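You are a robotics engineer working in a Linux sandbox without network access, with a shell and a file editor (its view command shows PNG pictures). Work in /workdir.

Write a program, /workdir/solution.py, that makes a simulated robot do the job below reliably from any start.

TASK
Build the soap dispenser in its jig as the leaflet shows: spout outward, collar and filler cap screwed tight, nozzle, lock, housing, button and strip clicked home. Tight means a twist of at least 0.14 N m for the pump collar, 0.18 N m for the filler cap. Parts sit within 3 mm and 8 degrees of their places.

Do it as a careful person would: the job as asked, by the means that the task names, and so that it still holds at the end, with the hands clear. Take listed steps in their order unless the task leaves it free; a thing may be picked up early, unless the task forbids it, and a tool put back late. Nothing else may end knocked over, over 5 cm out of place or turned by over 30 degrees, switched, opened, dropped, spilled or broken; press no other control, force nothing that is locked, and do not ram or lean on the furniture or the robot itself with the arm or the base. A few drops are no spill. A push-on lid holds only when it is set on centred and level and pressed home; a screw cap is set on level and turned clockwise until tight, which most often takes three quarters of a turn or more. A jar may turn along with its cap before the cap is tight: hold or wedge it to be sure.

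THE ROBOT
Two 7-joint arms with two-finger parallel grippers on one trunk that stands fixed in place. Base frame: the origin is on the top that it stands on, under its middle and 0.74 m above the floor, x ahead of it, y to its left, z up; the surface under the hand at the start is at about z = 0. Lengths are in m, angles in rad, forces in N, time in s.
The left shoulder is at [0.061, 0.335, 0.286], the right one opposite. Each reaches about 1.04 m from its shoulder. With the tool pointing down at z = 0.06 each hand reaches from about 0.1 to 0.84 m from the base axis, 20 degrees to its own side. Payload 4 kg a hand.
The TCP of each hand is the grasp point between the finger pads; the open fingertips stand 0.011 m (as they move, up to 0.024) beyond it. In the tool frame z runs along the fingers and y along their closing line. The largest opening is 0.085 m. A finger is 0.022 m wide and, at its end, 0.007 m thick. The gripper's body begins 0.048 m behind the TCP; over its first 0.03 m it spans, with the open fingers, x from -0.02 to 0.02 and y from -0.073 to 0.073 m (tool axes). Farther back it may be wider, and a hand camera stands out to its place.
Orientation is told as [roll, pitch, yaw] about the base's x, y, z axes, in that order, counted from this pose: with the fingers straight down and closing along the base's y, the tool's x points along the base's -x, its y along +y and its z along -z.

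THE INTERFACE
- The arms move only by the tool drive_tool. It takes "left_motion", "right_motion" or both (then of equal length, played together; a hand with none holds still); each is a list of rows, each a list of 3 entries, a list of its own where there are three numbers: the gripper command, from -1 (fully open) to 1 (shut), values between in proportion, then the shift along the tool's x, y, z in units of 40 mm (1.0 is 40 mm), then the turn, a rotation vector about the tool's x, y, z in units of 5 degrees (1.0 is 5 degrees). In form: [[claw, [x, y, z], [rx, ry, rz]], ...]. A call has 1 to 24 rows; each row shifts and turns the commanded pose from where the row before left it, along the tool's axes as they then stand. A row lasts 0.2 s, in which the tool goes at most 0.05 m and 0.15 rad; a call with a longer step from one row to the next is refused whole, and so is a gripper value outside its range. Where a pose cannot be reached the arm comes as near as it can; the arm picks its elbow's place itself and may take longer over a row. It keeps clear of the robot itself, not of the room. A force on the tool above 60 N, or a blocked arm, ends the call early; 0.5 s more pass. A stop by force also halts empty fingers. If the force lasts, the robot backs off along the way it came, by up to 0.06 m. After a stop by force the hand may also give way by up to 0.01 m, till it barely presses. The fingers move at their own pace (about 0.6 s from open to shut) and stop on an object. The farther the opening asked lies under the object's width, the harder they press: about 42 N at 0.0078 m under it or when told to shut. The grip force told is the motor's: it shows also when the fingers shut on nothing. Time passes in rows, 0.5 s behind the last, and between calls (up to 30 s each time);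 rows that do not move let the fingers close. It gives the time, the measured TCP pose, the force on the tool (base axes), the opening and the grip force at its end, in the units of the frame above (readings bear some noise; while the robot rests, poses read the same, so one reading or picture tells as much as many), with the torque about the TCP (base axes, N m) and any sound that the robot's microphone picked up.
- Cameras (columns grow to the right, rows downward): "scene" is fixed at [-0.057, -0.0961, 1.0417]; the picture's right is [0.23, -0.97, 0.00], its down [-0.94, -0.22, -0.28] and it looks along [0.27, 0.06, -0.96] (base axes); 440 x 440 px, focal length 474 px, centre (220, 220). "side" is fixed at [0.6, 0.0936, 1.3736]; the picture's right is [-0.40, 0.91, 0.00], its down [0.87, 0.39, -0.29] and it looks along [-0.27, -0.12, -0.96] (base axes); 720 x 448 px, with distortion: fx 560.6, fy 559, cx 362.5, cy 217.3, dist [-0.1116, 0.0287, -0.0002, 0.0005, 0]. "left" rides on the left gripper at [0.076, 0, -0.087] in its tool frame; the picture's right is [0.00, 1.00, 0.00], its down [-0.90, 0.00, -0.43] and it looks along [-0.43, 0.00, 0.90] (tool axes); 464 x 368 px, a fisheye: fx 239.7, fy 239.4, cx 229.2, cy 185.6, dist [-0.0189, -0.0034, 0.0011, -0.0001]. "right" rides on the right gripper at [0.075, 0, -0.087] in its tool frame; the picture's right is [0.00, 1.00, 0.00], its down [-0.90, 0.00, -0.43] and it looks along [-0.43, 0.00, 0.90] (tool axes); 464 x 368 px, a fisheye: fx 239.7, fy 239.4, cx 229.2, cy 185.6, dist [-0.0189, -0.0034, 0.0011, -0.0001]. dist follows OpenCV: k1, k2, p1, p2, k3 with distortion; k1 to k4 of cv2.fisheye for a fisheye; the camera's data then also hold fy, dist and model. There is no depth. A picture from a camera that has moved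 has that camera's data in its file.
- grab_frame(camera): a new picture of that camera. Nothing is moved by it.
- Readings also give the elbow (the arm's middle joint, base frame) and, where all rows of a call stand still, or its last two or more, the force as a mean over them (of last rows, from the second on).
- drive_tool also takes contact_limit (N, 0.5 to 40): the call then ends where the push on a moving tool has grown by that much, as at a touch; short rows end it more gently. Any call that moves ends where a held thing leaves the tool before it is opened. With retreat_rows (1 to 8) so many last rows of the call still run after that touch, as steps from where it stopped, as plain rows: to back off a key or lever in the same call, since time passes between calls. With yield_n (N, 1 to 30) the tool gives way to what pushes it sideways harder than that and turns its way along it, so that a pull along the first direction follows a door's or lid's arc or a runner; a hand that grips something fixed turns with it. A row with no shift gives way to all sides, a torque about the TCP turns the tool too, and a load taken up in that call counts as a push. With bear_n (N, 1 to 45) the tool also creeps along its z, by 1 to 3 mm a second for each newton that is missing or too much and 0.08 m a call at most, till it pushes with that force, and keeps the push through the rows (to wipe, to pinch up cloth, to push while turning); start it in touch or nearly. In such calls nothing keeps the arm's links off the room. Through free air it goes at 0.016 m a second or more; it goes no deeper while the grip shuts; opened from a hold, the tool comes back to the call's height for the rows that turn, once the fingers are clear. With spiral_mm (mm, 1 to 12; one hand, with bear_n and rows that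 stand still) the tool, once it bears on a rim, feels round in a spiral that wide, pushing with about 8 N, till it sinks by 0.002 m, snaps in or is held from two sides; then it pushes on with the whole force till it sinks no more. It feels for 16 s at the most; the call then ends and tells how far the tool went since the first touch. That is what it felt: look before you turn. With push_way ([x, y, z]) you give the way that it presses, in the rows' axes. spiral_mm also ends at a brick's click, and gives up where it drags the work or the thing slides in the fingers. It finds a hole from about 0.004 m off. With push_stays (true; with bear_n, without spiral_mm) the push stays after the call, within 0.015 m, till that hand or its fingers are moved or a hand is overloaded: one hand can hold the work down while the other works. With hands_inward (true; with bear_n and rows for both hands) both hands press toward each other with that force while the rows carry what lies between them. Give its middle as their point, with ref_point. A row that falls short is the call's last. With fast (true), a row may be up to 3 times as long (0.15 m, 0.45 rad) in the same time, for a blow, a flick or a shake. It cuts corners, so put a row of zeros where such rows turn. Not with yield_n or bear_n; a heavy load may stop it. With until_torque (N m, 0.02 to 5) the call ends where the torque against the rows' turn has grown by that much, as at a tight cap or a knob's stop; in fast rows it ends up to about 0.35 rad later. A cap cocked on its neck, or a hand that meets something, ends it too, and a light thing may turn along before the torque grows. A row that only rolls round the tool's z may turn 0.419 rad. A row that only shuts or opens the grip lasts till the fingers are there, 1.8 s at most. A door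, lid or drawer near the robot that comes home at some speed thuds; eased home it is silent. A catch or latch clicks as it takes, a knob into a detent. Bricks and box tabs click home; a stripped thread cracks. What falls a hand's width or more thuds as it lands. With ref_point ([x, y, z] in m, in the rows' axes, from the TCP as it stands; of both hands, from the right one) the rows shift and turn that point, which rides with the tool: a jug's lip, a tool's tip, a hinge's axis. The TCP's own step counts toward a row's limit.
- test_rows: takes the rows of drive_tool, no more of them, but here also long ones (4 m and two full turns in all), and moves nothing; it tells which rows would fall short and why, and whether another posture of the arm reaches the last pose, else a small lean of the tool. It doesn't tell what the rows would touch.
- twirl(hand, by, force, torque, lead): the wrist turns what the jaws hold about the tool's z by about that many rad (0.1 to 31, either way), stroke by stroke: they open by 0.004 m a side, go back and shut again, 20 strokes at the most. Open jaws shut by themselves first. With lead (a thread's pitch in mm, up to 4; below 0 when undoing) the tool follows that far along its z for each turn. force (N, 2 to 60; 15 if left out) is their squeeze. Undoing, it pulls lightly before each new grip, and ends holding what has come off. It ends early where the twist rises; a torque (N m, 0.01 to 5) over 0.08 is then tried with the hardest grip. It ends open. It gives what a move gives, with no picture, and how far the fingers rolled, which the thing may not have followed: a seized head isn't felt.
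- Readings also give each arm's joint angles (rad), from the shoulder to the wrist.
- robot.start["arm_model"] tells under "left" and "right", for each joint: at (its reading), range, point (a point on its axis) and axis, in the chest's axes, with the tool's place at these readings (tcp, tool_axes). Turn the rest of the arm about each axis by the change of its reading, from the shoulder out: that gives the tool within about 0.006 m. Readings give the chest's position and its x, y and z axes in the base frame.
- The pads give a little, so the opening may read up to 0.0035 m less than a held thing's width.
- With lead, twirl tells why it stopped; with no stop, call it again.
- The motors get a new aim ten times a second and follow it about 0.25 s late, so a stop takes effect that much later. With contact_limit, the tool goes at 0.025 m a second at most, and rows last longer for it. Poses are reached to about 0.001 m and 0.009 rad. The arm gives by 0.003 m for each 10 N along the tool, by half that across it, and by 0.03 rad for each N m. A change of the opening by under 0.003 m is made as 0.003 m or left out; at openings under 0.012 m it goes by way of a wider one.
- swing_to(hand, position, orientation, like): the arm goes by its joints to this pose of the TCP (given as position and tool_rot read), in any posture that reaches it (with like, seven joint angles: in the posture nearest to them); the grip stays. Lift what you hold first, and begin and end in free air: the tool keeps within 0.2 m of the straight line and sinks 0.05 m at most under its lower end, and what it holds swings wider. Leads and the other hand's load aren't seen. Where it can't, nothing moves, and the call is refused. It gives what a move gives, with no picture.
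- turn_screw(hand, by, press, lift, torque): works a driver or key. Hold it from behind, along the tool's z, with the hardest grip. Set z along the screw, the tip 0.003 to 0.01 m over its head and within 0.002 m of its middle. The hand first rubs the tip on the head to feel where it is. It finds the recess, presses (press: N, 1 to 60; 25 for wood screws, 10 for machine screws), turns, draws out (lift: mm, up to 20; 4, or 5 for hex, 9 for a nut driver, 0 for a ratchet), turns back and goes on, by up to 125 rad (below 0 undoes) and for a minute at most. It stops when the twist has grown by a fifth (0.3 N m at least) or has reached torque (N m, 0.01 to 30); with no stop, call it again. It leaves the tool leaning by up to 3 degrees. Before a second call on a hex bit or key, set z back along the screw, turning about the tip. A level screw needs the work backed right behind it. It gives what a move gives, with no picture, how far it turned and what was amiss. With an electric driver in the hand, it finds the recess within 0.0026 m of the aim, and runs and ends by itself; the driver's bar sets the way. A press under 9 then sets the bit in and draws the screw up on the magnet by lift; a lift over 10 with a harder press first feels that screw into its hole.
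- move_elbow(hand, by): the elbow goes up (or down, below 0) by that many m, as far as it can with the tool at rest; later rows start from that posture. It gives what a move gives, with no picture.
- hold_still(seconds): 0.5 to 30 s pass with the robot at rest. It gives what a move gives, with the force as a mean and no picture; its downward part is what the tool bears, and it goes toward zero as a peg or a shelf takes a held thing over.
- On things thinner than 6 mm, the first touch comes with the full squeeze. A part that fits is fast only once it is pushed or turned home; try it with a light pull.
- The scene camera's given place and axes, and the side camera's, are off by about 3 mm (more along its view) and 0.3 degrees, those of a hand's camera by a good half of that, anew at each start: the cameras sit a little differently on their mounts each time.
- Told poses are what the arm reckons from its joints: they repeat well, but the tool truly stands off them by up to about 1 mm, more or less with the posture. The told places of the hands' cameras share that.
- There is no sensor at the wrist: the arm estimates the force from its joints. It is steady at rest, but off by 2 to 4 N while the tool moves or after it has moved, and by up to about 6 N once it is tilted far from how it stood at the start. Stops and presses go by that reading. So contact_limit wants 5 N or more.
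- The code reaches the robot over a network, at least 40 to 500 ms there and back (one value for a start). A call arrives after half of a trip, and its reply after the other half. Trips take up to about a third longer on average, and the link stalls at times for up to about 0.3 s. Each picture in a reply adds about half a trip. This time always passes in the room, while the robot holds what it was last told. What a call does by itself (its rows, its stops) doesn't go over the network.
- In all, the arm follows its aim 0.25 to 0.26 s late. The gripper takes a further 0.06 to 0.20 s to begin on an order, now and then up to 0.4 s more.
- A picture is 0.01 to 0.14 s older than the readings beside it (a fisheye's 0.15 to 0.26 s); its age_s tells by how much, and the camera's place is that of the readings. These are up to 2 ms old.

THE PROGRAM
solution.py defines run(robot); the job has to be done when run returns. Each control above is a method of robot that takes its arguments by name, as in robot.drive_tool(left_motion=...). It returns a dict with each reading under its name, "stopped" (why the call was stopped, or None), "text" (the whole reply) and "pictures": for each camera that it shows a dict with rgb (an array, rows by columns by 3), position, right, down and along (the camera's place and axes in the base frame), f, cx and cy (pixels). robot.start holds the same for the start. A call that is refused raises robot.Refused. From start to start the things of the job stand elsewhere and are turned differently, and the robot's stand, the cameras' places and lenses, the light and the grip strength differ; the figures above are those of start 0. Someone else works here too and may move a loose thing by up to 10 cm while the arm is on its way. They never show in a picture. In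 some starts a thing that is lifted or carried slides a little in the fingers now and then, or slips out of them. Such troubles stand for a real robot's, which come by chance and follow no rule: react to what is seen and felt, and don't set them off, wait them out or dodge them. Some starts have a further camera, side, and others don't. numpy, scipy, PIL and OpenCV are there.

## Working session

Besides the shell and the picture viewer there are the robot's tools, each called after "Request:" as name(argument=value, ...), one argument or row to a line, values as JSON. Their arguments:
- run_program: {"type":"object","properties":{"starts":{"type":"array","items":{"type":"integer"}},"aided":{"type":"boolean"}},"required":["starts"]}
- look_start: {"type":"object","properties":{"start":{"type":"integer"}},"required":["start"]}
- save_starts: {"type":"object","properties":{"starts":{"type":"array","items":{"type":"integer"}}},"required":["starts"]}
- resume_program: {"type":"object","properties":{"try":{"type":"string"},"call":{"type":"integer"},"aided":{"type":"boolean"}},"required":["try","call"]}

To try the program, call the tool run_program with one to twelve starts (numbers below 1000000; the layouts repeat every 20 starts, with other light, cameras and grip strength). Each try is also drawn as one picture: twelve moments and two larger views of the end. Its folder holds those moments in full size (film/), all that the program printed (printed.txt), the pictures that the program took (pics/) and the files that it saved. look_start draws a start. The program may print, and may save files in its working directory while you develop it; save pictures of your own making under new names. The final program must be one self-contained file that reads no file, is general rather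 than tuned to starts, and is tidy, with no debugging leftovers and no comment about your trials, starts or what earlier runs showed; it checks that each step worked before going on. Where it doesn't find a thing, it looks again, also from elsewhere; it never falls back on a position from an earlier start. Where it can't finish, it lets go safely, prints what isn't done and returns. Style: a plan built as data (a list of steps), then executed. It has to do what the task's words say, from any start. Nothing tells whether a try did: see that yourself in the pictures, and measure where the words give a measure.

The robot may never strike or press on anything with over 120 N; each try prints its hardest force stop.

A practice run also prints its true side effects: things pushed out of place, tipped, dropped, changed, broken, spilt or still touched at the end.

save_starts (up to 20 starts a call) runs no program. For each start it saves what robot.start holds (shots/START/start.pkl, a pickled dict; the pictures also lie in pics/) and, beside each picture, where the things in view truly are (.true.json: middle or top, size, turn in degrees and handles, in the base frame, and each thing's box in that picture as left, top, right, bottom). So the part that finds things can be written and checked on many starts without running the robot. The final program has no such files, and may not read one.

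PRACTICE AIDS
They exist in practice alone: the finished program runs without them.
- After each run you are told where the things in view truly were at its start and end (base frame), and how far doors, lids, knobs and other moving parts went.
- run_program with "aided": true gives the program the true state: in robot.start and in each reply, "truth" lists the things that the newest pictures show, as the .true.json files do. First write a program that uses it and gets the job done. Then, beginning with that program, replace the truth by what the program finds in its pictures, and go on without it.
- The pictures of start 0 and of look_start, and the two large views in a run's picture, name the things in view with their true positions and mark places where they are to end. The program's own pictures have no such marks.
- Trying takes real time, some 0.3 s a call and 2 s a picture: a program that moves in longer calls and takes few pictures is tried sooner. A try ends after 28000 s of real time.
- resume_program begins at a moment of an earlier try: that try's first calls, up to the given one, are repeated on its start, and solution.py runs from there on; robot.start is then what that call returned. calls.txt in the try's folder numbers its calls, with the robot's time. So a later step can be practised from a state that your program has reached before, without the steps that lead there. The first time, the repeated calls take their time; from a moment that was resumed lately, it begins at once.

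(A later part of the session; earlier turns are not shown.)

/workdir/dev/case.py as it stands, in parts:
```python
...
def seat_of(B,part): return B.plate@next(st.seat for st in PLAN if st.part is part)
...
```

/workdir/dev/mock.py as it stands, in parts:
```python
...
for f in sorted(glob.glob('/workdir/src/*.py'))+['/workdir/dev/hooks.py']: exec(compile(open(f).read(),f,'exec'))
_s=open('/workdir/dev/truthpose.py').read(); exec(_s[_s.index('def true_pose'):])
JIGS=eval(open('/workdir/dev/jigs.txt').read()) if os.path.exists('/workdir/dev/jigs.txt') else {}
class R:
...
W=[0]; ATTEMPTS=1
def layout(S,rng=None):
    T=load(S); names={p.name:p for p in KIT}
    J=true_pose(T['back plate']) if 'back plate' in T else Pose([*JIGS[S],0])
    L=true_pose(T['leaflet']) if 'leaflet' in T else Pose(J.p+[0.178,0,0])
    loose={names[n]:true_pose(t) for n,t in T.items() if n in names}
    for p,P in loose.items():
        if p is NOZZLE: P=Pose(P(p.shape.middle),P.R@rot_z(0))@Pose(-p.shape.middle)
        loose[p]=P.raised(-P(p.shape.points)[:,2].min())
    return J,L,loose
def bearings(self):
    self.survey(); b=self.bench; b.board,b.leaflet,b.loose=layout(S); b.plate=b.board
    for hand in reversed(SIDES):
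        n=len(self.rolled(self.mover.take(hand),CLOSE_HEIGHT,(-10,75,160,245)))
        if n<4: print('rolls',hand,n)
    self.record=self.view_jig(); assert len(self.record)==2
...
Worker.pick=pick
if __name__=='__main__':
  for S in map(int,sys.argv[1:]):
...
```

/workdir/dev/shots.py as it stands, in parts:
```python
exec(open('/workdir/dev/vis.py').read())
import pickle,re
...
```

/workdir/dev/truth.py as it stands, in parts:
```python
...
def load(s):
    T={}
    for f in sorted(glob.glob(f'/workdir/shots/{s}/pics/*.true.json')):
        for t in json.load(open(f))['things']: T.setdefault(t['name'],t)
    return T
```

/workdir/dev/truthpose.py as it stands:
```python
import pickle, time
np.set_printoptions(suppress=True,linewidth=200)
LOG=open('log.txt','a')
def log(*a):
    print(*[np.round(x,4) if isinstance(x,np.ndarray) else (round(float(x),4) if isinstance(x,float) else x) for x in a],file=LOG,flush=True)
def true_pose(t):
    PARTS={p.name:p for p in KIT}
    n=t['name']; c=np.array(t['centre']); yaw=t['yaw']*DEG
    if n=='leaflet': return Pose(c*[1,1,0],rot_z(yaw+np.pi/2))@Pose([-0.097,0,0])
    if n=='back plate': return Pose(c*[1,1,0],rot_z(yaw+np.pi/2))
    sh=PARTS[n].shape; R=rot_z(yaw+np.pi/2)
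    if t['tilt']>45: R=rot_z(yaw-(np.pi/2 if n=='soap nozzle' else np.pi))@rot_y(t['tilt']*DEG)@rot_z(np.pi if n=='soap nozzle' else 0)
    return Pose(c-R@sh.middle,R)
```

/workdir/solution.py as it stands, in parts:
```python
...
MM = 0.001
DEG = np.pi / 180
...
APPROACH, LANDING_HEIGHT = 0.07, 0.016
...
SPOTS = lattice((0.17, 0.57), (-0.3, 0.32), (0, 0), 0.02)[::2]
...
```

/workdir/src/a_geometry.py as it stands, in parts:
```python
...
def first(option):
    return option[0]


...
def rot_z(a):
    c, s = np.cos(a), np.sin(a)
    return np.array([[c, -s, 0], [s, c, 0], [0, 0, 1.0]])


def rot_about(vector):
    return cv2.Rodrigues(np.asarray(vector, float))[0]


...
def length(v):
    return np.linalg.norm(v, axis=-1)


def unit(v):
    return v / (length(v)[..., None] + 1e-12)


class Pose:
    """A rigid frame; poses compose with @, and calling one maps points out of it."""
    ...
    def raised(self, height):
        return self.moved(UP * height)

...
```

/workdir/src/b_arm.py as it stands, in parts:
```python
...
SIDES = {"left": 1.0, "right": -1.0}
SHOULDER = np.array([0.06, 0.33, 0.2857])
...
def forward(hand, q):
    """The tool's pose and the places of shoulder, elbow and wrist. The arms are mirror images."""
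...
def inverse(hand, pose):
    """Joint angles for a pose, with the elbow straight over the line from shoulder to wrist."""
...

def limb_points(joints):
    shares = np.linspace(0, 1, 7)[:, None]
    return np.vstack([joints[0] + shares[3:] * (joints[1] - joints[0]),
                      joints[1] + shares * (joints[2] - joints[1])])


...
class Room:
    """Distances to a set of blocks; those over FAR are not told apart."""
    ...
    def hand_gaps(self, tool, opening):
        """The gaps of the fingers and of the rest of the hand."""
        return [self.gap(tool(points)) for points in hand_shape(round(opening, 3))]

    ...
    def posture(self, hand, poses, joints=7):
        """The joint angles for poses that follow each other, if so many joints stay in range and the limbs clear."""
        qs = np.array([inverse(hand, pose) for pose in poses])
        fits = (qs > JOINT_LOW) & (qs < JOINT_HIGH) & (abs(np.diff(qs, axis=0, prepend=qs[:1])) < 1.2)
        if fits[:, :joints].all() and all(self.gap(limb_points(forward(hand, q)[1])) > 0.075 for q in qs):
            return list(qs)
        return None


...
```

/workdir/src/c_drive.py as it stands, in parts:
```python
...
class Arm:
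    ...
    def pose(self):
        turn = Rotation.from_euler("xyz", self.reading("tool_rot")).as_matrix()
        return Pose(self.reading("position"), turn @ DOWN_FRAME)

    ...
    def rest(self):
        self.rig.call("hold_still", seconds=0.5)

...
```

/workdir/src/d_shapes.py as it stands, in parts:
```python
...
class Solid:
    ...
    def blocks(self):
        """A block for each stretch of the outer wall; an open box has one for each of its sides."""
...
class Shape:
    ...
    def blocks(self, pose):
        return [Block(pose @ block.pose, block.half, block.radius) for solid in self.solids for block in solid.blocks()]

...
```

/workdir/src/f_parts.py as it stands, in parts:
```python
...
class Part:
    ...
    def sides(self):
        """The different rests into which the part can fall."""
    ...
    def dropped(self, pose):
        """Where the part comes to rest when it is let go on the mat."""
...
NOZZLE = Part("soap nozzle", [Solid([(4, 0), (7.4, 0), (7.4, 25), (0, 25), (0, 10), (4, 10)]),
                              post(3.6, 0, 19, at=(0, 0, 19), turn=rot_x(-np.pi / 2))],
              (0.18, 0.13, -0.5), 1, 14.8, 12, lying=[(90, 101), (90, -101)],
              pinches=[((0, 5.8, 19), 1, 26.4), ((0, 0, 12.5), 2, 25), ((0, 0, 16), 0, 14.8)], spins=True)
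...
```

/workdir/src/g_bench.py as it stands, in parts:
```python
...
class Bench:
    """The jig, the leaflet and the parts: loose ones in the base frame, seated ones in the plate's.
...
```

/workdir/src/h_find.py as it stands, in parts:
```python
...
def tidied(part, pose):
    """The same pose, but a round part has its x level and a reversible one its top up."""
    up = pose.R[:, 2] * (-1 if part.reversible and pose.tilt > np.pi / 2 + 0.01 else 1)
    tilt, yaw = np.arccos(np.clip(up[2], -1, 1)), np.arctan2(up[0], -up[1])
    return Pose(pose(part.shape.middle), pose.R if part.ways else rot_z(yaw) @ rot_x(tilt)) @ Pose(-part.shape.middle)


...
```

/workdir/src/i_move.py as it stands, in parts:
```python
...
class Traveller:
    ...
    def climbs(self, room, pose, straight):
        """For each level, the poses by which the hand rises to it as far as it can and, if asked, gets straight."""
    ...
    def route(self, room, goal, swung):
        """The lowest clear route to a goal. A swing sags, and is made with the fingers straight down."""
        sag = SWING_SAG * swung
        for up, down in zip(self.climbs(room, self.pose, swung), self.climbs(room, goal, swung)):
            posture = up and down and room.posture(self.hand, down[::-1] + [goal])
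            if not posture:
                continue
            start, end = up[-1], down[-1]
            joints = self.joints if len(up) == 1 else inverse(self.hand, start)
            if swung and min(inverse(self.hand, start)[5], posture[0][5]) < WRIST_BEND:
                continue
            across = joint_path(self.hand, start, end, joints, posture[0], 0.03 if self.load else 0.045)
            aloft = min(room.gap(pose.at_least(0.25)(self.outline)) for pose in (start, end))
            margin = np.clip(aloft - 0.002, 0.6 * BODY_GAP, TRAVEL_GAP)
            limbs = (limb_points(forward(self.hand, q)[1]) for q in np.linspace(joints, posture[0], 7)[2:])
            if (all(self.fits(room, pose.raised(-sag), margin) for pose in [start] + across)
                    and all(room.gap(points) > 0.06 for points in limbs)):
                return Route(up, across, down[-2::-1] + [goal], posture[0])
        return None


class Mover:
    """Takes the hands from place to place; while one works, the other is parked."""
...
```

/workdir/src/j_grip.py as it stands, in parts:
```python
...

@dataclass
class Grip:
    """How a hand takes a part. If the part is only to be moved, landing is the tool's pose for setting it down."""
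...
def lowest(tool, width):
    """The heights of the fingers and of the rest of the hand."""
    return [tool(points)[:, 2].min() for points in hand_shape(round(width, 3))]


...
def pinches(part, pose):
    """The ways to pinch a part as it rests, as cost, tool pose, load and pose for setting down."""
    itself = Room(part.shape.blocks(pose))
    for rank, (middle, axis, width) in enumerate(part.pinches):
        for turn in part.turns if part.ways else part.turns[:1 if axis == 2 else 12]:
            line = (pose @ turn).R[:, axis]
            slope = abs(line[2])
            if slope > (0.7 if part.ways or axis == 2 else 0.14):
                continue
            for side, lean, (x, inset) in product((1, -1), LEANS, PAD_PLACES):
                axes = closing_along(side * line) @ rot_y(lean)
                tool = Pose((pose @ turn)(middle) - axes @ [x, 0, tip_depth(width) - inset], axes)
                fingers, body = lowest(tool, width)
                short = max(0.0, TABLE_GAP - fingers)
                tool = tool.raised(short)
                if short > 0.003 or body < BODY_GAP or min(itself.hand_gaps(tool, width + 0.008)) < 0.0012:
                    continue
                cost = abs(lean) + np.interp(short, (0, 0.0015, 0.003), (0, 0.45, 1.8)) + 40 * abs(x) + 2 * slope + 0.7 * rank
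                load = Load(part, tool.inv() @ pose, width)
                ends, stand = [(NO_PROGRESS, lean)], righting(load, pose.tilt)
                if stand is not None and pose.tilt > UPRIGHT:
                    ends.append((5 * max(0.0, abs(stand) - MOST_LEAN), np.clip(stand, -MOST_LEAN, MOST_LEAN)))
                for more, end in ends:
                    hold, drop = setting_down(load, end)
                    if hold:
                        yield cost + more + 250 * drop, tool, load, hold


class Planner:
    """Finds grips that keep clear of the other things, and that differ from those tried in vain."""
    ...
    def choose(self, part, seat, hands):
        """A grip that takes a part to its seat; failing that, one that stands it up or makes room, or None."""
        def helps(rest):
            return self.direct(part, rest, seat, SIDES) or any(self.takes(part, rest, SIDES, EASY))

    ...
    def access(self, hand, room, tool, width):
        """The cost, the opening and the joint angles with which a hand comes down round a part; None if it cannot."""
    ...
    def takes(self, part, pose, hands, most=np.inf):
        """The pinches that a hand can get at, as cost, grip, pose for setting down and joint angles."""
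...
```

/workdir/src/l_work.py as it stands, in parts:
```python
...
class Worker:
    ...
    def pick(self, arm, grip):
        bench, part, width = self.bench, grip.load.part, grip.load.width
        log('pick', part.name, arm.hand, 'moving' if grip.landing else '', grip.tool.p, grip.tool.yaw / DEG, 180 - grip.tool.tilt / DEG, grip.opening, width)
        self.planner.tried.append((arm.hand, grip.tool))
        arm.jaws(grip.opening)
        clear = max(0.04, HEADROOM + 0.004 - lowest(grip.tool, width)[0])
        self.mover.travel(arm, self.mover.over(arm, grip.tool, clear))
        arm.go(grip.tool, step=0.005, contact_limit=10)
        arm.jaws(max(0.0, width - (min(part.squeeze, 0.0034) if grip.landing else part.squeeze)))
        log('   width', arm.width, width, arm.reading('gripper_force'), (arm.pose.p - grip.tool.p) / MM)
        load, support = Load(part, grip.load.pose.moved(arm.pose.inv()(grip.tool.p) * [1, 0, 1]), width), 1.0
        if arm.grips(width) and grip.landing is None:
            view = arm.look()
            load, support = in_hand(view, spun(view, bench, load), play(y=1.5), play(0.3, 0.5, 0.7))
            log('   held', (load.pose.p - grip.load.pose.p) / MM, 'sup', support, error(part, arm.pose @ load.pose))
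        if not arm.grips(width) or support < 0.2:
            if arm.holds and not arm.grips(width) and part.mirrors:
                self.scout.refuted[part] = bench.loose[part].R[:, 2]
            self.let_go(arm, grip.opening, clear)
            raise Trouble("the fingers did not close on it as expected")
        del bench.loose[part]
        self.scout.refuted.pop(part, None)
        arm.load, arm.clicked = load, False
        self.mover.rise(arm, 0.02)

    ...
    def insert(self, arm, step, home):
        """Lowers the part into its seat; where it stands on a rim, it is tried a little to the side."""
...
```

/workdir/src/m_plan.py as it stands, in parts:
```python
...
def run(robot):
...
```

```bash
cd /workdir; grep -n "limb_points" src/*.py; python3 - <<'EOF'
import sys; sys.path.insert(0,'/workdir/dev'); from ed import *
cut('b_arm','def limb_points(','@dataclass\nclass Block','''def limb_points(hand, q):
    """Points along the arm, also as it stands when the elbow swivels aside to ease a wrist that is bent sideways."""
    shoulder, elbow, wrist = forward(hand, q)[1]
    swivel = SIDES[hand] * np.sign(q[4] * q[5]) * np.clip(1.6 * (abs(q[4]) - 0.45), 0, 0.9)
    elbows = elbow, shoulder + rot_about(unit(wrist - shoulder) * swivel) @ (elbow - shoulder)
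    return np.vstack([limb for bend in elbows
                      for limb in (np.linspace(shoulder, bend, 7)[3:], np.linspace(bend, wrist, 7))])


''')
sub('b_arm','limb_points(forward(hand, q)[1])','limb_points(hand, q)')
sub('i_move','limb_points(forward(self.hand, q)[1])','limb_points(self.hand, q)')
sub('l_work','or support < 0.2:','or support < 0.15:')
EOF
python3 - <<'EOF'
exec(open('/workdir/dev/shots.py').read())
for h,q0,q in (('right',[-0.65,0.81,0,2.13,-1.34,1.04,-0.22],[-1.26,1.07,-0.92,2.13,-0.63,0.39,-0.85]),('left',[0.04,0.66,0,2.35,-0.98,0.86,3.],[-0.62,0.92,-0.97,2.35,-0.06,0.45,1.95]),('left',[0.71,0.64,0,2.38,-1.34,-0.85,0.16],[1.46,1.,1.13,2.38,0.15,-0.16,-1.44]),('right',[1.16,0.66,0,2.32,1.34,0.94,0.2],[1.79,0.88,0.91,2.32,0.86,0.34,0.69])):
    L=limb_points(h,np.array(q0)); print(L[3],L[14],forward(h,np.array(q))[1][1])
EOF
cat dev/mall.sh; export OMP_NUM_THREADS=1 OPENBLAS_NUM_THREADS=1; time timeout 570 bash dev/mall.sh
```

```text
src/b_arm.py:71:def limb_points(joints):
src/b_arm.py:139:        if fits[:, :joints].all() and all(self.gap(limb_points(forward(hand, q)[1])) > 0.075 for q in qs):
src/i_move.py:91:            limbs = (limb_points(forward(self.hand, q)[1]) for q in np.linspace(joints, posture[0], 7)[2:])
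[ 0.3  -0.51  0.58] [ 0.15 -0.7   0.46] [ 0.17 -0.68  0.49]
[0.32 0.32 0.62] [0.33 0.55 0.51] [0.33 0.52 0.54]
[0.25 0.17 0.62] [ 0.1  -0.03  0.5 ] [ 0.1  -0.02  0.51]
[ 0.16 -0.09  0.62] [-0.06  0.01  0.5 ] [-0.01 -0.01  0.55]
cd /workdir; (MK=/tmp/mk1 python3 dev/mock.py 0 1 2 3 4 5 6 7 8 9 > /tmp/m1.txt 2>&1 &  MK=/tmp/mk2 python3 dev/mock.py 10 11 12 13 14 15 16 17 18 19 > /tmp/m2.txt 2>&1; wait); cat /tmp/m1.txt /tmp/m2.txt | grep -v "^Not done" | sed -z 's/ The dispenser is built.\n/ ok/g' | cut -c1-${W:-190}
real	9m30.005s
user	8m12.985s
sys	0m2.909s
```

```bash
cd /workdir; pkill -f dev/mock.py; cat /tmp/m1.txt /tmp/m2.txt | cut -c1-200; tail -3 /tmp/mk1/log.txt | cut -c1-200; tail -3 /tmp/mk2/log.txt | cut -c1-200
```

```text
== 10 The dispenser is built.
   t 886 calls 546 cpu 41 barrel:r L20/58 g38; nozzle:l L20/20 g103; nozzle:r L35/55 g56
== 11 The dispenser is built.
   t 957 calls 598 cpu 46 barrel:r L10/58 g13; nozzle:l L35/35 g43; nozzle:r L20/58 g23; tank:r L35/35 g53; cap:r L10/10 g21
== 12 The dispenser is built.
   t 973 calls 605 cpu 56 barrel:r L10/58 g93; nozzle:l L45/45 g7; button:l L20/20 g49; tank:l L10/10 g59; cap:l L35/35 g35
== 13 The dispenser is built.
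   t 908 calls 572 cpu 54 barrel:l L0/0 g2; barrel:l L20/58 g19; nozzle:l L35/55 g17; button:l L35/35 g20
== 14 The dispenser is built.
   t 995 calls 646 cpu 54 barrel:l L20/58 g28; nozzle:l L0/0 g59; nozzle:l L0/0 g35; nozzle:l L20/20 g28; nozzle:l L20/20 g30; nozzle:l L45/45 g40; collar:l g5; button:l L35/35 g13
== 15 The dispenser is built.
   t 918 calls 551 cpu 56 barrel:l L35/51 g40; nozzle:l L10/10 g23; nozzle:r L20/58 g29
== 16 The dispenser is built.
   t 866 calls 523 cpu 38 barrel:l L10/58 g13; nozzle:l L20/58 g10
== 17 The dispenser is built.
   t 848 calls 521 cpu 70 barrel:r L10/58 g38; nozzle:l L45/45 g80
== 18 The dispenser is built.
   t 863 calls 545 cpu 45 barrel:l L10/58 g16; nozzle:l L0/0 g36; nozzle:l L20/58 g36
== 19 The dispenser is built.
   t 914 calls 552 cpu 41 barrel:r L10/58 g21; nozzle:l L10/10 g68; nozzle:r L20/58 g25
821/0/1245       16:16.0[0.0,0.0](0,0,0) 13:13.0[0.0,0.0](0,0,0) 10:10.0[0.0,0.0](0,0,0) 7:7.0[0.0,0.0](0,0,0) 4:4.0[0.0,0.0](0,0,0) 1:1.0[0.0,0.0](0,0,0) -2:-2.0[0.0,0.0](0,0,0) -3:-3.0[0.0,0.0](0,0,
823/0/1248 travel right swing 1 14 1 z 0.17 0.43 [ 0.48 -0.41  0.43] -90.0 0.0 [ 0.95  0.34  0.    2.06 -0.    0.75  0.62] [-0.19  0.28  0.    1.13  0.    1.73  1.76]
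826/0/1254 travel left swing 1 14 1 z 0.43 0.16 [0.266 0.03  0.16 ] 90.0 0.0 [-0.19  0.28  0.    1.13  0.    1.73  1.76] [0.97 0.33 0.   2.   0.   0.82 0.6 ]
543/0/892 travel left swing 1 15 1 z 0.17 0.43 [0.48 0.41 0.43] 90.0 0.0 [0.87 0.72 0.   1.35 0.   1.08 0.7 ] [-0.19  0.28  0.    1.13  0.    1.73  1.76]
546/0/898 travel right swing 1 12 1 z 0.43 0.16 [ 0.416 -0.02   0.16 ] -90.0 0.0 [-0.19  0.28  0.    1.13  0.    1.73  1.76] [0.72 0.53 0.   1.64 0.   0.97 0.85]
551/0/910 travel right swing 1 24 1 z 0.16 0.43 [ 0.48 -0.41  0.43] -90.0 0.0 [ 0.72  0.53  0.    1.64  0.    0.97 -2.29] [-0.19  0.28  0.    1.13  0.    1.73  1.76]
```

```bash
cd /workdir; python3 - <<'EOF'
import sys; sys.path.insert(0,'/workdir/dev'); from ed import *
sub('j_grip','''                    ends.append((5 * max(0.0, abs(stand) - MOST_LEAN), np.clip(stand, -MOST_LEAN, MOST_LEAN)))''',
'''                    end = np.clip(stand, -MOST_LEAN, MOST_LEAN)
                    ends.append((3.5 * ((stand - end) / part.rights) ** 2, end))''')
EOF
sed -i 's/python3 dev/python3 -u dev/g' dev/mall.sh
cat > /tmp/m14.py <<'EOF'
exec(open('/workdir/dev/mock.py').read().split("if __name__")[0])
_sh=Planner.shifting
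def shifting(self,part,hands,helps=None):
    if part is NOZZLE:
        T=sorted(self.takes(part,self.bench.loose[part],hands),key=first)
        print('takes',self.bench.loose[part].p,round(self.bench.loose[part].yaw/DEG),[(round(t[0],1),t[1].hand[0],round(180-t[1].tool.tilt/DEG),round(180-t[2].tilt/DEG)) for t in T[:5]])
    g=_sh(self,part,hands,helps); return g
Planner.shifting=shifting
_ld=Planner.landing
def landing(self,tr,hold,helps=None):
    r=_ld(self,tr,hold,helps)
    if tr.load.part is NOZZLE: print('    landing',tr.hand,round(180-hold.tilt/DEG),round(r[0],1),r[1] and r[1].p)
    return r
Planner.landing=landing
PLAN=PLAN[:3]
S=int(sys.argv[1]); OUT=[]; r=R(S); run(r); print(OUT)
EOF
export OMP_NUM_THREADS=1 OPENBLAS_NUM_THREADS=1; (MK=/tmp/mk1 timeout 280 python3 -u dev/mock.py 0 1 2 3 4 > /tmp/m1.txt 2>&1 &) ; MK=/tmp/mk2 timeout 280 python3 /tmp/m14.py 14 | head -60; sleep 200; cat /tmp/m1.txt
```

```text
takes [0.53742478 0.44836713 0.0074    ] -165 [(np.float64(1.9), 'l', 20, 58), (np.float64(2.6), 'l', 20, 58), (np.float64(8.0), 'l', 0, 0), (np.float64(8.3), 'l', 0, 0), (np.float64(8.3), 'l', 0, 0)]
    landing left 58 inf None
    landing left 0 0.5 [0.57562917 0.40325    0.02624606]
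takes [0.53742478 0.44836713 0.0074    ] -165 [(np.float64(1.9), 'l', 20, 58), (np.float64(2.6), 'l', 20, 58), (np.float64(8.0), 'l', 0, 0), (np.float64(8.3), 'l', 0, 0), (np.float64(8.3), 'l', 0, 0)]
    landing left 58 inf None
    landing left 0 0.5 [0.57562917 0.40325    0.02624606]
takes [0.55633415 0.39866994 0.00735422] -150 [(np.float64(2.4), 'l', 20, 58), (np.float64(8.4), 'l', 0, 0), (np.float64(8.7), 'l', 0, 0), (np.float64(8.7), 'l', 0, 0), (np.float64(8.8), 'l', 10, 10)]
    landing left 58 inf None
    landing left 0 0.1 [0.57562917 0.40325    0.02503171]
takes [0.55633415 0.39866994 0.00735422] -150 [(np.float64(2.4), 'l', 20, 58), (np.float64(8.4), 'l', 0, 0), (np.float64(8.7), 'l', 0, 0), (np.float64(8.7), 'l', 0, 0), (np.float64(8.8), 'l', 10, 10)]
    landing left 58 inf None
    landing left 0 0.1 [0.57562917 0.40325    0.02503171]
takes [0.55633415 0.39866994 0.00735422] -150 [(np.float64(2.4), 'l', 20, 58), (np.float64(9.1), 'l', 20, 20), (np.float64(9.7), 'l', 20, 20), (np.float64(9.7), 'l', 20, 20), (np.float64(10.1), 'l', 10, 10)]
    landing left 58 inf None
    landing left 20 0.1 [0.57596623 0.4034446  0.0271941 ]
takes [0.55633415 0.39866994 0.00735422] -150 [(np.float64(2.4), 'l', 20, 58), (np.float64(9.1), 'l', 20, 20), (np.float64(9.7), 'l', 20, 20), (np.float64(9.7), 'l', 20, 20), (np.float64(10.1), 'l', 10, 10)]
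    landing left 58 inf None
    landing left 20 0.1 [0.57596623 0.4034446  0.0271941 ]
takes [0.55633415 0.39866994 0.00735422] -150 [(np.float64(8.4), 'l', 20, 58), (np.float64(9.7), 'l', 20, 20), (np.float64(9.7), 'l', 20, 20), (np.float64(10.1), 'l', 10, 10), (np.float64(10.1), 'l', 10, 10)]
    landing left 58 inf None
    landing left 20 0.6 [0.5730554 0.4052921 0.0271941]
takes [0.55633415 0.39866994 0.00735422] -150 [(np.float64(8.4), 'l', 20, 58), (np.float64(9.7), 'l', 20, 20), (np.float64(9.7), 'l', 20, 20), (np.float64(10.1), 'l', 10, 10), (np.float64(10.1), 'l', 10, 10)]
    landing left 58 inf None
    landing left 20 0.6 [0.5730554 0.4052921 0.0271941]
takes [0.55883006 0.39201521 0.00735422] -120 [(np.float64(1.5), 'l', 35, 55), (np.float64(1.7), 'l', 45, 45), (np.float64(1.7), 'l', 45, 45), (np.float64(2.4), 'l', 20, 58), (np.float64(8.4), 'l', 0, 0)]
    landing left 55 3.7 [ 0.53966096 -0.03790774  0.02472284]
    landing left 45 2.7 [0.45       0.26052778 0.02808353]
    landing left 45 3.2 [0.57973611 0.41686344 0.02808353]
    landing left 58 inf None
takes [0.55883006 0.39201521 0.00735422] -120 [(np.float64(1.5), 'l', 35, 55), (np.float64(1.7), 'l', 45, 45), (np.float64(1.7), 'l', 45, 45), (np.float64(2.4), 'l', 20, 58), (np.float64(8.4), 'l', 0, 0)]
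    landing left 55 3.7 [ 0.53966096 -0.03790774  0.02472284]
    landing left 45 2.7 [0.45       0.26052778 0.02808353]
    landing left 45 3.2 [0.57973611 0.41686344 0.02808353]
    landing left 58 inf None
The dispenser is built.
['barrel:l L20/58 g28', 'nozzle:l L0/0 g59', 'nozzle:l L0/0 g35', 'nozzle:l L20/20 g28', 'nozzle:l L20/20 g30', 'nozzle:l L45/45 g40']
== 0 The dispenser is built.
   t 904 calls 550 cpu 51 barrel:r L20/58 g15; nozzle:l L45/45 g55; strip:r L35/35 g46
== 1 The dispenser is built.
   t 878 calls 547 cpu 47 barrel:l L20/58 g35; nozzle:l L20/20 g13; nozzle:l L45/45 g37
== 2 The dispenser is built.
   t 968 calls 580 cpu 60 barrel:r L45/41 g19; nozzle:l L35/55 g16; body:r L35/35 g23; collar:l L35/35 g60
== 3 The dispenser is built.
   t 956 calls 577 cpu 43 seal:r L35/35 g30; barrel:r L10/58 g21; nozzle:r L35/55 g25; valve:r g5; button:l L35/35 g29
== 4 
```

```bash
cd /workdir; cat /tmp/m1.txt | tail -5; grep -E "pick|TROUBLE" /tmp/mk1/log.txt | tail -8 | cut -c1-150; cat >> /tmp/m14.py <<'EOF'
EOF
python3 - <<'EOF'
s=open('/tmp/m14.py').read()
s=s.replace("    if tr.load.part is NOZZLE: print(","""    if r[1] is None and hold.tilt<2.3:
        room=self.mover.room(tr.hand,but=tr.load.part); print('      q',tr.joints,'climbs',[c and np.round(inverse(tr.hand,c[-1])[3:],2) for c in tr.climbs(room,tr.pose,True)][3:8:2], 'no helps',_ld(self,tr,hold)[0])
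    if tr.load.part is NOZZLE: print(""")
open('/tmp/m14.py','w').write(s)
EOF
MK=/tmp/mk2 timeout 280 python3 -u /tmp/m14.py 14 | grep -m3 " q "
```

```text
== 2 The dispenser is built.
   t 968 calls 580 cpu 60 barrel:r L45/41 g19; nozzle:l L35/55 g16; body:r L35/35 g23; collar:l L35/35 g60
== 3 The dispenser is built.
   t 956 calls 577 cpu 43 seal:r L35/35 g30; barrel:r L10/58 g21; nozzle:r L35/55 g25; valve:r g5; button:l L35/35 g29
== 4 341/0/541 pick pump collar left  [0.334 0.348 0.026] 93.0 0.0 0.0494 0.0334
375/0/589 pick pump housing left  [0.547 0.153 0.052] 114.0 0.0 0.074 0.058
407/0/635 pick push button left moving [0.174 0.284 0.025] 102.0 35.0 0.0595 0.0435
434/0/677 pick push button left  [0.35  0.36  0.025] 90.0 0.0001 0.0595 0.0435
463/0/716 pick soap tank left  [0.241 0.033 0.045] -76.0 0.0 0.0659 0.0499
498/0/771 pick front strip right  [ 0.539 -0.183  0.027] -169.0 0.0 0.0441 0.0281
527/0/824 pick filler sieve right  [ 0.307 -0.139  0.04 ] -87.0 0.0 0.0406 0.0246
558/0/874 pick filler cap left  [0.276 0.167 0.029] 88.0 0.0 0.0517 0.0357
      q [-0.2374414   1.0320236   0.          1.15887969 -0.00864605  1.29966953 -0.02057394] climbs [array([ 1.57, -0.  ,  0.88, -0.03]), array([ 1.54, -0.  ,  0.96, -0.03]), array([ 1.48, -0.  ,  1.06, -0.03])] no helps inf
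      q [-0.2374414   1.0320236   0.          1.15887969 -0.00864605  1.29966953 -0.02057394] climbs [array([ 1.57, -0.  ,  0.88, -0.03]), array([ 1.54, -0.  ,  0.96, -0.03]), array([ 1.48, -0.  ,  1.06, -0.03])] no helps inf
      q [-0.20504939  1.04059255  0.          1.14159013 -0.11159165  1.29385772 -0.26987899] climbs [array([ 1.53, -0.  ,  0.9 , -0.38]), array([ 1.5 , -0.  ,  0.97, -0.38]), array([ 1.45, -0.  ,  1.08, -0.38])] no helps infTraceback (most recent call last):
  File "/tmp/m14.py", line 18, in <module>
    S=int(sys.argv[1]); OUT=[]; r=R(S); run(r); print(OUT)
                                        ~~~^^^
  File "/workdir/src/m_plan.py", line 27, in run
    while todo and worker.persist(todo[0].part.name, worker.fit, todo[0]):
                   ~~~~~~~~~~~~~~^^^^^^^^^^^^^^^^^^^^^^^^^^^^^^^^^^^^^^^^
  File "/workdir/src/l_work.py", line 42, in persist
    action(*arguments)
    ~~~~~~^^^^^^^^^^^^
  File "/workdir/src/l_work.py", line 77, in fit
    arm = self.fetch(step)
  File "/workdir/src/l_work.py", line 97, in fetch
    rough = planner.choose(step.part, seat, SIDES)
  File "/workdir/src/j_grip.py", line 98, in choose
    grip = self.direct(part, self.bench.loose[part], seat, hands) or self.shifting(part, hands, helps)
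                                                                     ~~~~~~~~~~~~~^^^^^^^^^^^^^^^^^^^^
  File "/tmp/m14.py", line 7, in shifting
    g=_sh(self,part,hands,helps); return g
  File "/workdir/src/j_grip.py", line 166, in shifting
    more, grip.landing = self.landing(traveller, hold, helps)
                         ~~~~~~~~~~~~^^^^^^^^^^^^^^^^^^^^^^^^
  File "/tmp/m14.py", line 14, in landing
    if tr.load.part is NOZZLE: print('    landing',tr.hand,round(180-hold.tilt/DEG),round(r[0],1),r[1] and r[1].p)
                               ~~~~~^^^^^^^^^^^^^^^^^^^^^^^^^^^^^^^^^^^^^^^^^^^^^^^^^^^^^^^^^^^^^^^^^^^^^^^^^^^^^^
BrokenPipeError: [Errno 32] Broken pipe
```

```bash
cd /workdir; python3 - <<'EOF'
s=open('/tmp/m14.py').read()
s=s.replace("'no helps',_ld(self,tr,hold)[0])","""'no helps',_ld(self,tr,hold)[0], 'camera z',hold((0.09,0,-0.1))[2],lowest(hold,tr.load.width))
        for yaw in range(0,360,30):
            goal=Pose((0.5,0.26,0),rot_z(yaw*DEG))@hold; a=self.access(tr.hand,room,goal,tr.load.width)
            print(yaw,np.round(inverse(tr.hand,goal),2),bool(room.posture(tr.hand,[goal])),np.round(room.hand_gaps(goal,0.04),3),a and round(a[0],1),a and bool(tr.route(room,goal.raised(LANDING_HEIGHT),True)))
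        sys.exit()""")
open('/tmp/m14.py','w').write(s)
EOF
MK=/tmp/mk2 timeout 280 python3 -u /tmp/m14.py 14 | tail -13
```

```text
      q [-0.2374414   1.0320236   0.          1.15887969 -0.00864605  1.29966953 -0.02057394] climbs [array([ 1.57, -0.  ,  0.88, -0.03]), array([ 1.54, -0.  ,  0.96, -0.03]), array([ 1.48, -0.  ,  1.06, -0.03])] no helps inf camera z 0.15411551570155996 [np.float64(0.0028207614878786487), np.float64(0.02020087244104468)]
0 [ 0.1   1.61  0.    0.22 -0.11  2.32  3.01] False [ 0.006 -0.037] None None
30 [-0.1   1.42  0.    0.68 -0.39  1.98  2.75] False [-0.001 -0.021] None None
60 [-0.29  1.24  0.    1.18 -0.62  1.58  2.67] True [ 0.004 -0.015] None None
90 [-0.45  1.09  0.    1.68 -0.96  1.2   2.78] False [ 0.003 -0.013] None None
120 [-0.53  1.03  0.    2.16  1.54 -1.01  0.05] False [-0.001 -0.021] None None
150 [-0.35  1.18  0.    2.57  0.71 -1.45  0.46] False [ 0.007 -0.009] None None
180 [ 0.42  1.29  0.    2.68 -0.36 -1.78 -0.31] False [0.007 0.005] None None
210 [ 0.82  1.05  0.    2.34 -1.21 -1.09 -0.28] False [ 0.014 -0.001] None None
240 [ 0.81  1.05  0.    1.87  1.17  1.09 -2.9 ] False [ 0.016 -0.003] None None
270 [ 0.67  1.17  0.    1.38  0.73  1.43 -2.69] True [0.008 0.005] None None
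300 [ 0.5   1.34  0.    0.88  0.48  1.82 -2.7 ] False [0.007 0.009] None None
330 [ 0.3   1.54  0.    0.39  0.24  2.2  -2.88] False [ 0.015 -0.019] None None
```

```bash
cd /workdir; python3 - <<'EOF'
import sys; sys.path.insert(0,'/workdir/dev'); from ed import *
cut('j_grip','    def landing(',None,'''    def spots(self, room, near, radius):
        """Places on the mat with that much room round them, the nearest first."""
        found = []
        for spot in sorted(SPOTS + [0, self.bench.board.p[1], 0], key=lambda spot: length(spot - near)):
            if (all(length(spot - other) > 0.035 for other in found) and room.gap(spot[None]) > radius
                    and all(length(spot[:2] - SHOULDER[:2] * [1, side]) > 0.29 for side in (1, -1))):
                found.append(spot)
        return found

    def landing(self, traveller, hold, helps=None):
        """The cost and the tool's pose for setting a load down on a roomy spot, in a way that helps if that is asked."""
        hand, load, here = traveller.hand, traveller.load, traveller.pose.p
        room, found, failed = self.mover.room(hand, but=load.part), [], []
        for spot in self.spots(room, here, 0.028 + length((hold(load.points))[:, :2]).max()):
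            for yaw in range(0, 360, 15 if hold.tilt < 130 * DEG else 30) if len(found) < 80 else ():
                goal = Pose(spot, rot_z(yaw * DEG)) @ hold
                if access := self.access(hand, room, goal, load.width):
                    turn = abs(access[2] - traveller.joints).max()
                    found.append((access[0] + turn + 3 * length(spot - here), yaw, goal))
        for cost, yaw, goal in sorted(found, key=first):
            if failed.count(yaw) < 2:
                if ((helps is None or helps(load.part.dropped(goal @ load.pose)))
                        and traveller.route(room, goal.raised(LANDING_HEIGHT), swung=True)):
                    return cost, goal
                failed.append(yaw)
        return np.inf, None
''')
EOF
cat > /tmp/p3.py <<'EOF'
exec(open('/workdir/dev/case.py').read())
sys.path.insert(0,'/workdir/dev'); from truth import load
_s=open('/workdir/dev/truthpose.py').read(); exec(_s[_s.index('def true_pose'):])
JIGS=eval(open('/workdir/dev/jigs.txt').read())
_s=open('/workdir/dev/mock.py').read(); exec(_s[_s.index('def layout'):_s.index('def bearings')])
def one(a):
    i,j,seed=a; st=PLAN[i]; part=st.part; rest=part.sides[j]; rng=np.random.default_rng(seed*1000+i*20+j); S=int(rng.integers(20))
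    B=Bench(); B.board,B.leaflet,B.loose=layout(S); B.plate=B.board
    B.seated={s.part:s.seat for s in PLAN[:i]}; B.loose={p:P for p,P in B.loose.items() if p not in B.seated and p is not part}
    while 1:
        P=Pose((rng.uniform(.15,.55),B.board.p[1]+rng.uniform(-.3,.35),0),rot_z(rng.uniform(0,7)))@rest
        if Room(B.blocks()).gap(P(part.shape.points))>0.001: break
    gap=Room(B.blocks()).gap(P(part.shape.points))
    B.loose[part]=tidied(part,P); pl=Planner(Mover(FakeRig,B)); out=[]; t0=time.time()
    for k in range(8):
        g=pl.choose(part,seat_of(B,part),SIDES)
        if g is None: out.append('NONE'); break
        if g.landing is None: break
        p=g.load.part; Q=g.landing@g.load.pose; B.loose[p]=tidied(p,p.dropped(Q)); pl.tried+= [(g.hand,g.tool),(g.hand,g.landing)]
        out.append('%s%s w%.0f L%.0f/%.0f t%.0f>%.0f'%(p.name.split()[1]+':' if p is not part else '',g.hand[0],g.load.width/MM,180-g.tool.tilt/DEG,180-g.landing.tilt/DEG,Q.tilt/DEG,B.loose[p].tilt/DEG))
    else: out.append('LOOP')
    return '%s S%d %s %d/%d %s rel %s gap %.0f cpu%.0f %s'%(a,S,part.name.split()[1],round(rest.tilt/DEG),round(np.arctan2(rest.R[2,0],rest.R[2,1])/DEG),np.round(P.p[:2],2),np.round((P.p-B.board.p)[:2],2),gap/MM,time.time()-t0,'; '.join(out))
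if __name__=='__main__':
    from multiprocessing import Pool
    names=sys.argv[2:]
    A=[(i,j,s) for s in eval(sys.argv[1]) for i,st in enumerate(PLAN) for j,r in enumerate(st.part.sides) if r.tilt>.1 and (not names or st.part.name.split()[1] in names) and round(r.tilt/DEG) not in (53,126)]
    with Pool(2) as p:
        for s in p.imap_unordered(one,A): print(s,flush=True)
EOF
export OMP_NUM_THREADS=1 OPENBLAS_NUM_THREADS=1;  MK=/tmp/mk2 timeout 100 python3 -u dev/mock.py 14; time timeout 470 python3 /tmp/p3.py '[0]'
```

```text
== 14 The dispenser is built.
   t 883 calls 545 cpu 48 barrel:l L20/58 g28; nozzle:l L20/58 g56; collar:l g5; button:l L35/35 g13
(0, 0, 0) S17 seal 90/0 [ 0.26 -0.19] rel [-0.16 -0.27] gap 16 cpu4 l w10 L10/10 t90>90; l w23 L20/58 t12>0
(1, 0, 0) S17 barrel 86/0 [0.54 0.22] rel [0.13 0.14] gap 41 cpu12 l w20 L20/58 t8>0
(2, 1, 0) S13 nozzle 168/171 [ 0.46 -0.14] rel [ 0.04 -0.22] gap 56 cpu11 r w15 L20/58 t90>53; r w15 L0/53 t4>0
(2, 2, 0) S1 nozzle 90/102 [0.34 0.23] rel [-0.08  0.25] gap 23 cpu3 l w25 L10/10 t90>90; r w26 L20/58 t12>0
(2, 3, 0) S10 nozzle 90/-102 [ 0.17 -0.24] rel [-0.25 -0.27] gap 63 cpu5 r w26 L35/35 t90>90; r w26 L35/55 t0>0
(1, 2, 0) S15 barrel 180/0 [ 0.23 -0.16] rel [-0.14 -0.24] gap 45 cpu35 l w16 L35/55 t90>86; l w20 L10/58 t18>0
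(3, 1, 0) S8 body 90/180 [0.48 0.12] rel [0.16 0.14] gap 8 cpu4 l w34 L20/58 t12>0
(2, 6, 0) S10 nozzle 180/0 [ 0.19 -0.09] rel [-0.23 -0.12] gap 72 cpu19 l w15 L35/55 t90>53; l w15 L0/53 t4>0
(3, 2, 0) S8 body 180/-180 [0.45 0.19] rel [0.13 0.21] gap 22 cpu15 l w34 L20/58 t102>90; r w25 L20/58 t12>0
(4, 0, 0) S18 valve 104/0 [ 0.17 -0.25] rel [-0.2  -0.28] gap 4 cpu8 cap:r w36 L20/20 t0>0; r w17 L35/35 t104>104; r w8 L10/58 t36>0
(5, 0, 0) S15 spring 90/0 [0.34 0.44] rel [-0.02  0.36] gap 27 cpu7 l w16 L45/45 t0>0
(4, 1, 0) S1 valve 180/0 [0.23 0.27] rel [-0.18  0.29] gap 39 cpu29 r w17 L20/58 t102>104; r w8 L10/58 t36>0
(6, 0, 0) S6 piston 99/0 [ 0.19 -0.16] rel [-0.07 -0.14] gap 17 cpu23 l w8 L0/0 t99>99; l w8 L0/0 t99>99; r w8 L0/0 t99>99; l w8 L20/20 t99>99; l w8 L20/20 t99>99; l w17 L20/20 t99>99; l w17 L20/20 t99>99; l w8 L45/45 t99>99; LOOP
(7, 0, 0) S12 collar 90/0 [ 0.23 -0.05] rel [-0.13 -0.18] gap 66 cpu13 r w33 L35/55 t0>0
(6, 2, 0) S17 piston 180/0 [0.22 0.03] rel [-0.2  -0.05] gap 96 cpu56 r w8 L35/55 t90>99; l w17 L35/58 t6>0
(8, 1, 0) S19 housing 90/180 [ 0.26 -0.04] rel [-0.15 -0.02] gap 75 cpu7 r w58 L20/58 t12>0
(7, 1, 0) S7 collar 180/0 [0.27 0.08] rel [-0.15  0.05] gap 75 cpu52 r w33 L45/45 t90>90; r w33 L20/58 t12>0
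(9, 0, 0) S4 button 90/0 [0.21 0.12] rel [-0.2   0.04] gap 6 cpu6 l w15 L0/0 t90>90; l w44 L20/58 t12>0
(9, 2, 0) S15 button 180/0 [0.28 0.09] rel [-0.09  0.01] gap 11 cpu20 l w44 L20/58 t102>90; l w44 L35/55 t0>0
(10, 3, 0) S6 tank 90/180 [ 0.26 -0.26] rel [-0.01 -0.24] gap 68 cpu2 r w50 L45/45 t0>0
(10, 4, 0) S14 tank 90/90 [ 0.14 -0.06] rel [-0.27 -0.14] gap 53 cpu3 l w27 L35/55 t0>0
(8, 2, 0) S10 housing 180/-180 [0.24 0.15] rel [-0.17  0.12] gap 76 cpu40 r w58 L35/55 t90>90; l w58 L55/35 t0>0
(10, 6, 0) S10 tank 90/-90 [0.28 0.36] rel [-0.13  0.33] gap 120 cpu4 l w27 L55/35 t0>0
(10, 5, 0) S10 tank 90/0 [0.21 0.27] rel [-0.2   0.24] gap 114 cpu14 l w50 L35/55 t0>0
(11, 1, 0) S7 strip 90/-90 [0.26 0.32] rel [-0.16  0.29] gap 120 cpu6 l w72 L20/20 t90>90; r w72 L20/58 t12>0
(11, 2, 0) S8 strip 90/0 [0.43 0.15] rel [0.12 0.17] gap 44 cpu8 l w28 L35/55 t0>0
(10, 7, 0) S2 tank 172/171 [0.35 0.25] rel [-0.01  0.27] gap 73 cpu22 l w50 L45/53 t90>90; l w50 L20/58 t12>0
(11, 3, 0) S6 strip 180/0 [0.16 0.28] rel [-0.11  0.3 ] gap 23 cpu8 l w28 L35/55 t90>90; l w28 L20/58 t12>0
(12, 0, 0) S17 sieve 75/0 [ 0.15 -0.07] rel [-0.26 -0.15] gap 96 cpu11 l w25 L10/58 t7>0
(13, 0, 0) S18 cap 90/0 [ 0.37 -0.23] rel [ 0.   -0.26] gap 89 cpu6 r w36 L35/55 t0>0
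(12, 2, 0) S14 sieve 180/0 [0.5  0.05] rel [ 0.08 -0.03] gap 14 cpu46 l w17 L20/58 t102>75; l w25 L20/55 t0>0
(13, 2, 0) S14 cap 180/0 [0.39 0.36] rel [-0.03  0.28] gap 109 cpu47 l w36 L35/55 t90>90; l w36 L20/58 t12>0
real	4m40.869s
user	8m52.020s
sys	0m11.455s
```

```bash
cd /workdir; cat > /tmp/p4.py <<'EOF'
exec(open('/tmp/p3.py').read().split("if __name__")[0])
_sh=Planner.shifting
def shifting(self,part,hands,helps=None):
    T=sorted(self.takes(part,self.bench.loose[part],hands),key=first)
    print('takes',part.name,self.bench.loose[part].p,round(self.bench.loose[part].yaw/DEG),[(round(float(t[0]),1),t[1].hand[0],round(180-t[1].tool.tilt/DEG),round(180-t[2].tilt/DEG)) for t in T[:6]])
    return _sh(self,part,hands,helps)
Planner.shifting=shifting
_ld=Planner.landing
def landing(self,tr,hold,helps=None):
    r=_ld(self,tr,hold,helps); print('    landing',tr.hand,round(180-hold.tilt/DEG),round(r[0],1),r[1] and r[1].p, '' if r[1] else _ld(self,tr,hold)[0])
    if not r[1]:
        room=self.mover.room(tr.hand,but=tr.load.part); S=self.spots(room,tr.pose.p,0.028 + length((hold(tr.load.points))[:, :2]).max())
        A=[g for s in S for y in range(0,360,15) for g in [Pose(s,rot_z(y*DEG))@hold] if self.access(tr.hand,room,g,tr.load.width)]
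        print('       spots',len(S),'accessible',len(A),'camera z',hold((0.09,0,-0.1))[2],'q',tr.joints,'climbs',[bool(c) for c in tr.climbs(room,tr.pose,True)])
    return r
Planner.landing=landing
print(one(eval(sys.argv[1])))
EOF
python3 /tmp/p4.py '(6,0,0)' | head -24
```

```text
takes blue piston [ 0.19 -0.16  0.01] 82 [(8.9, 'l', 0, 0), (8.9, 'l', 0, 0), (9.0, 'r', 20, 20), (9.2, 'l', 0, 0), (9.2, 'l', 0, 0), (9.4, 'l', 10, 10)]
    landing left 0 2.3 [0.37 0.16 0.03] 
    landing left 0 2.3 [0.37 0.16 0.03] 
    landing right 20 3.3 [0.31 0.18 0.03] 
    landing left 10 2.3 [0.37 0.15 0.03] 
    landing left 10 2.3 [0.37 0.15 0.03] 
    landing right 35 3.5 [0.35 0.2  0.03] 
takes blue piston [0.38 0.18 0.01] 151 [(8.3, 'l', 0, 0), (8.6, 'l', 0, 0), (8.7, 'l', 10, 10), (8.9, 'r', 0, 0), (9.0, 'l', 0, 0), (9.0, 'l', 20, 20)]
    landing left 0 0.4 [0.37 0.16 0.03] 
takes blue piston [0.38 0.18 0.01] 151 [(8.9, 'r', 0, 0), (9.0, 'l', 20, 20), (9.0, 'l', 20, 20), (9.2, 'r', 0, 0), (9.4, 'r', 10, 10), (9.4, 'l', 35, 35)]
    landing right 0 1.0 [0.37 0.16 0.03] 
takes blue piston [0.38 0.18 0.01] 151 [(9.0, 'l', 20, 20), (9.0, 'l', 20, 20), (9.4, 'l', 35, 35), (9.4, 'l', 35, 35), (9.6, 'l', 20, 20), (9.6, 'l', 20, 20)]
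    landing left 20 0.4 [0.37 0.16 0.03] 
takes blue piston [0.38 0.18 0.01] 151 [(9.0, 'l', 20, 20), (9.4, 'l', 35, 35), (9.6, 'l', 20, 20), (9.6, 'l', 20, 20), (9.6, 'l', 20, 20), (9.6, 'l', 20, 20)]
    landing left 20 0.4 [0.37 0.16 0.03] 
takes blue piston [0.38 0.18 0.01] 151 [(9.6, 'l', 20, 20), (9.6, 'l', 20, 20), (9.6, 'l', 20, 20), (9.6, 'l', 20, 20), (9.6, 'l', 45, 45), (9.6, 'l', 45, 45)]
    landing left 20 0.4 [0.37 0.17 0.03] 
takes blue piston [0.38 0.18 0.01] 151 [(9.6, 'l', 20, 20), (9.6, 'l', 20, 20), (9.6, 'l', 45, 45), (9.6, 'l', 45, 45), (10.1, 'l', 45, 45), (10.1, 'l', 45, 45)]
    landing left 20 0.4 [0.37 0.17 0.03] 
takes blue piston [0.38 0.18 0.01] 151 [(9.6, 'l', 45, 45), (9.6, 'l', 45, 45), (10.1, 'l', 45, 45), (10.1, 'l', 45, 45), (10.4, 'r', 20, 20), (10.4, 'r', 20, 20)]
    landing left 45 2.0 [0.33 0.18 0.03] 
    landing left 45 0.6 [0.41 0.2  0.03] 
(6, 0, 0) S6 piston 99/0 [ 0.19 -0.16] rel [-0.07 -0.14] gap 17 cpu29 l w8 L0/0 t99>99; l w8 L0/0 t99>99; r w8 L0/0 t99>99; l w8 L20/20 t99>99; l w8 L20/20 t99>99; l w17 L20/20 t99>99; l w17 L20/20 t99>99; l w8 L45/45 t99>99; LOOP
```

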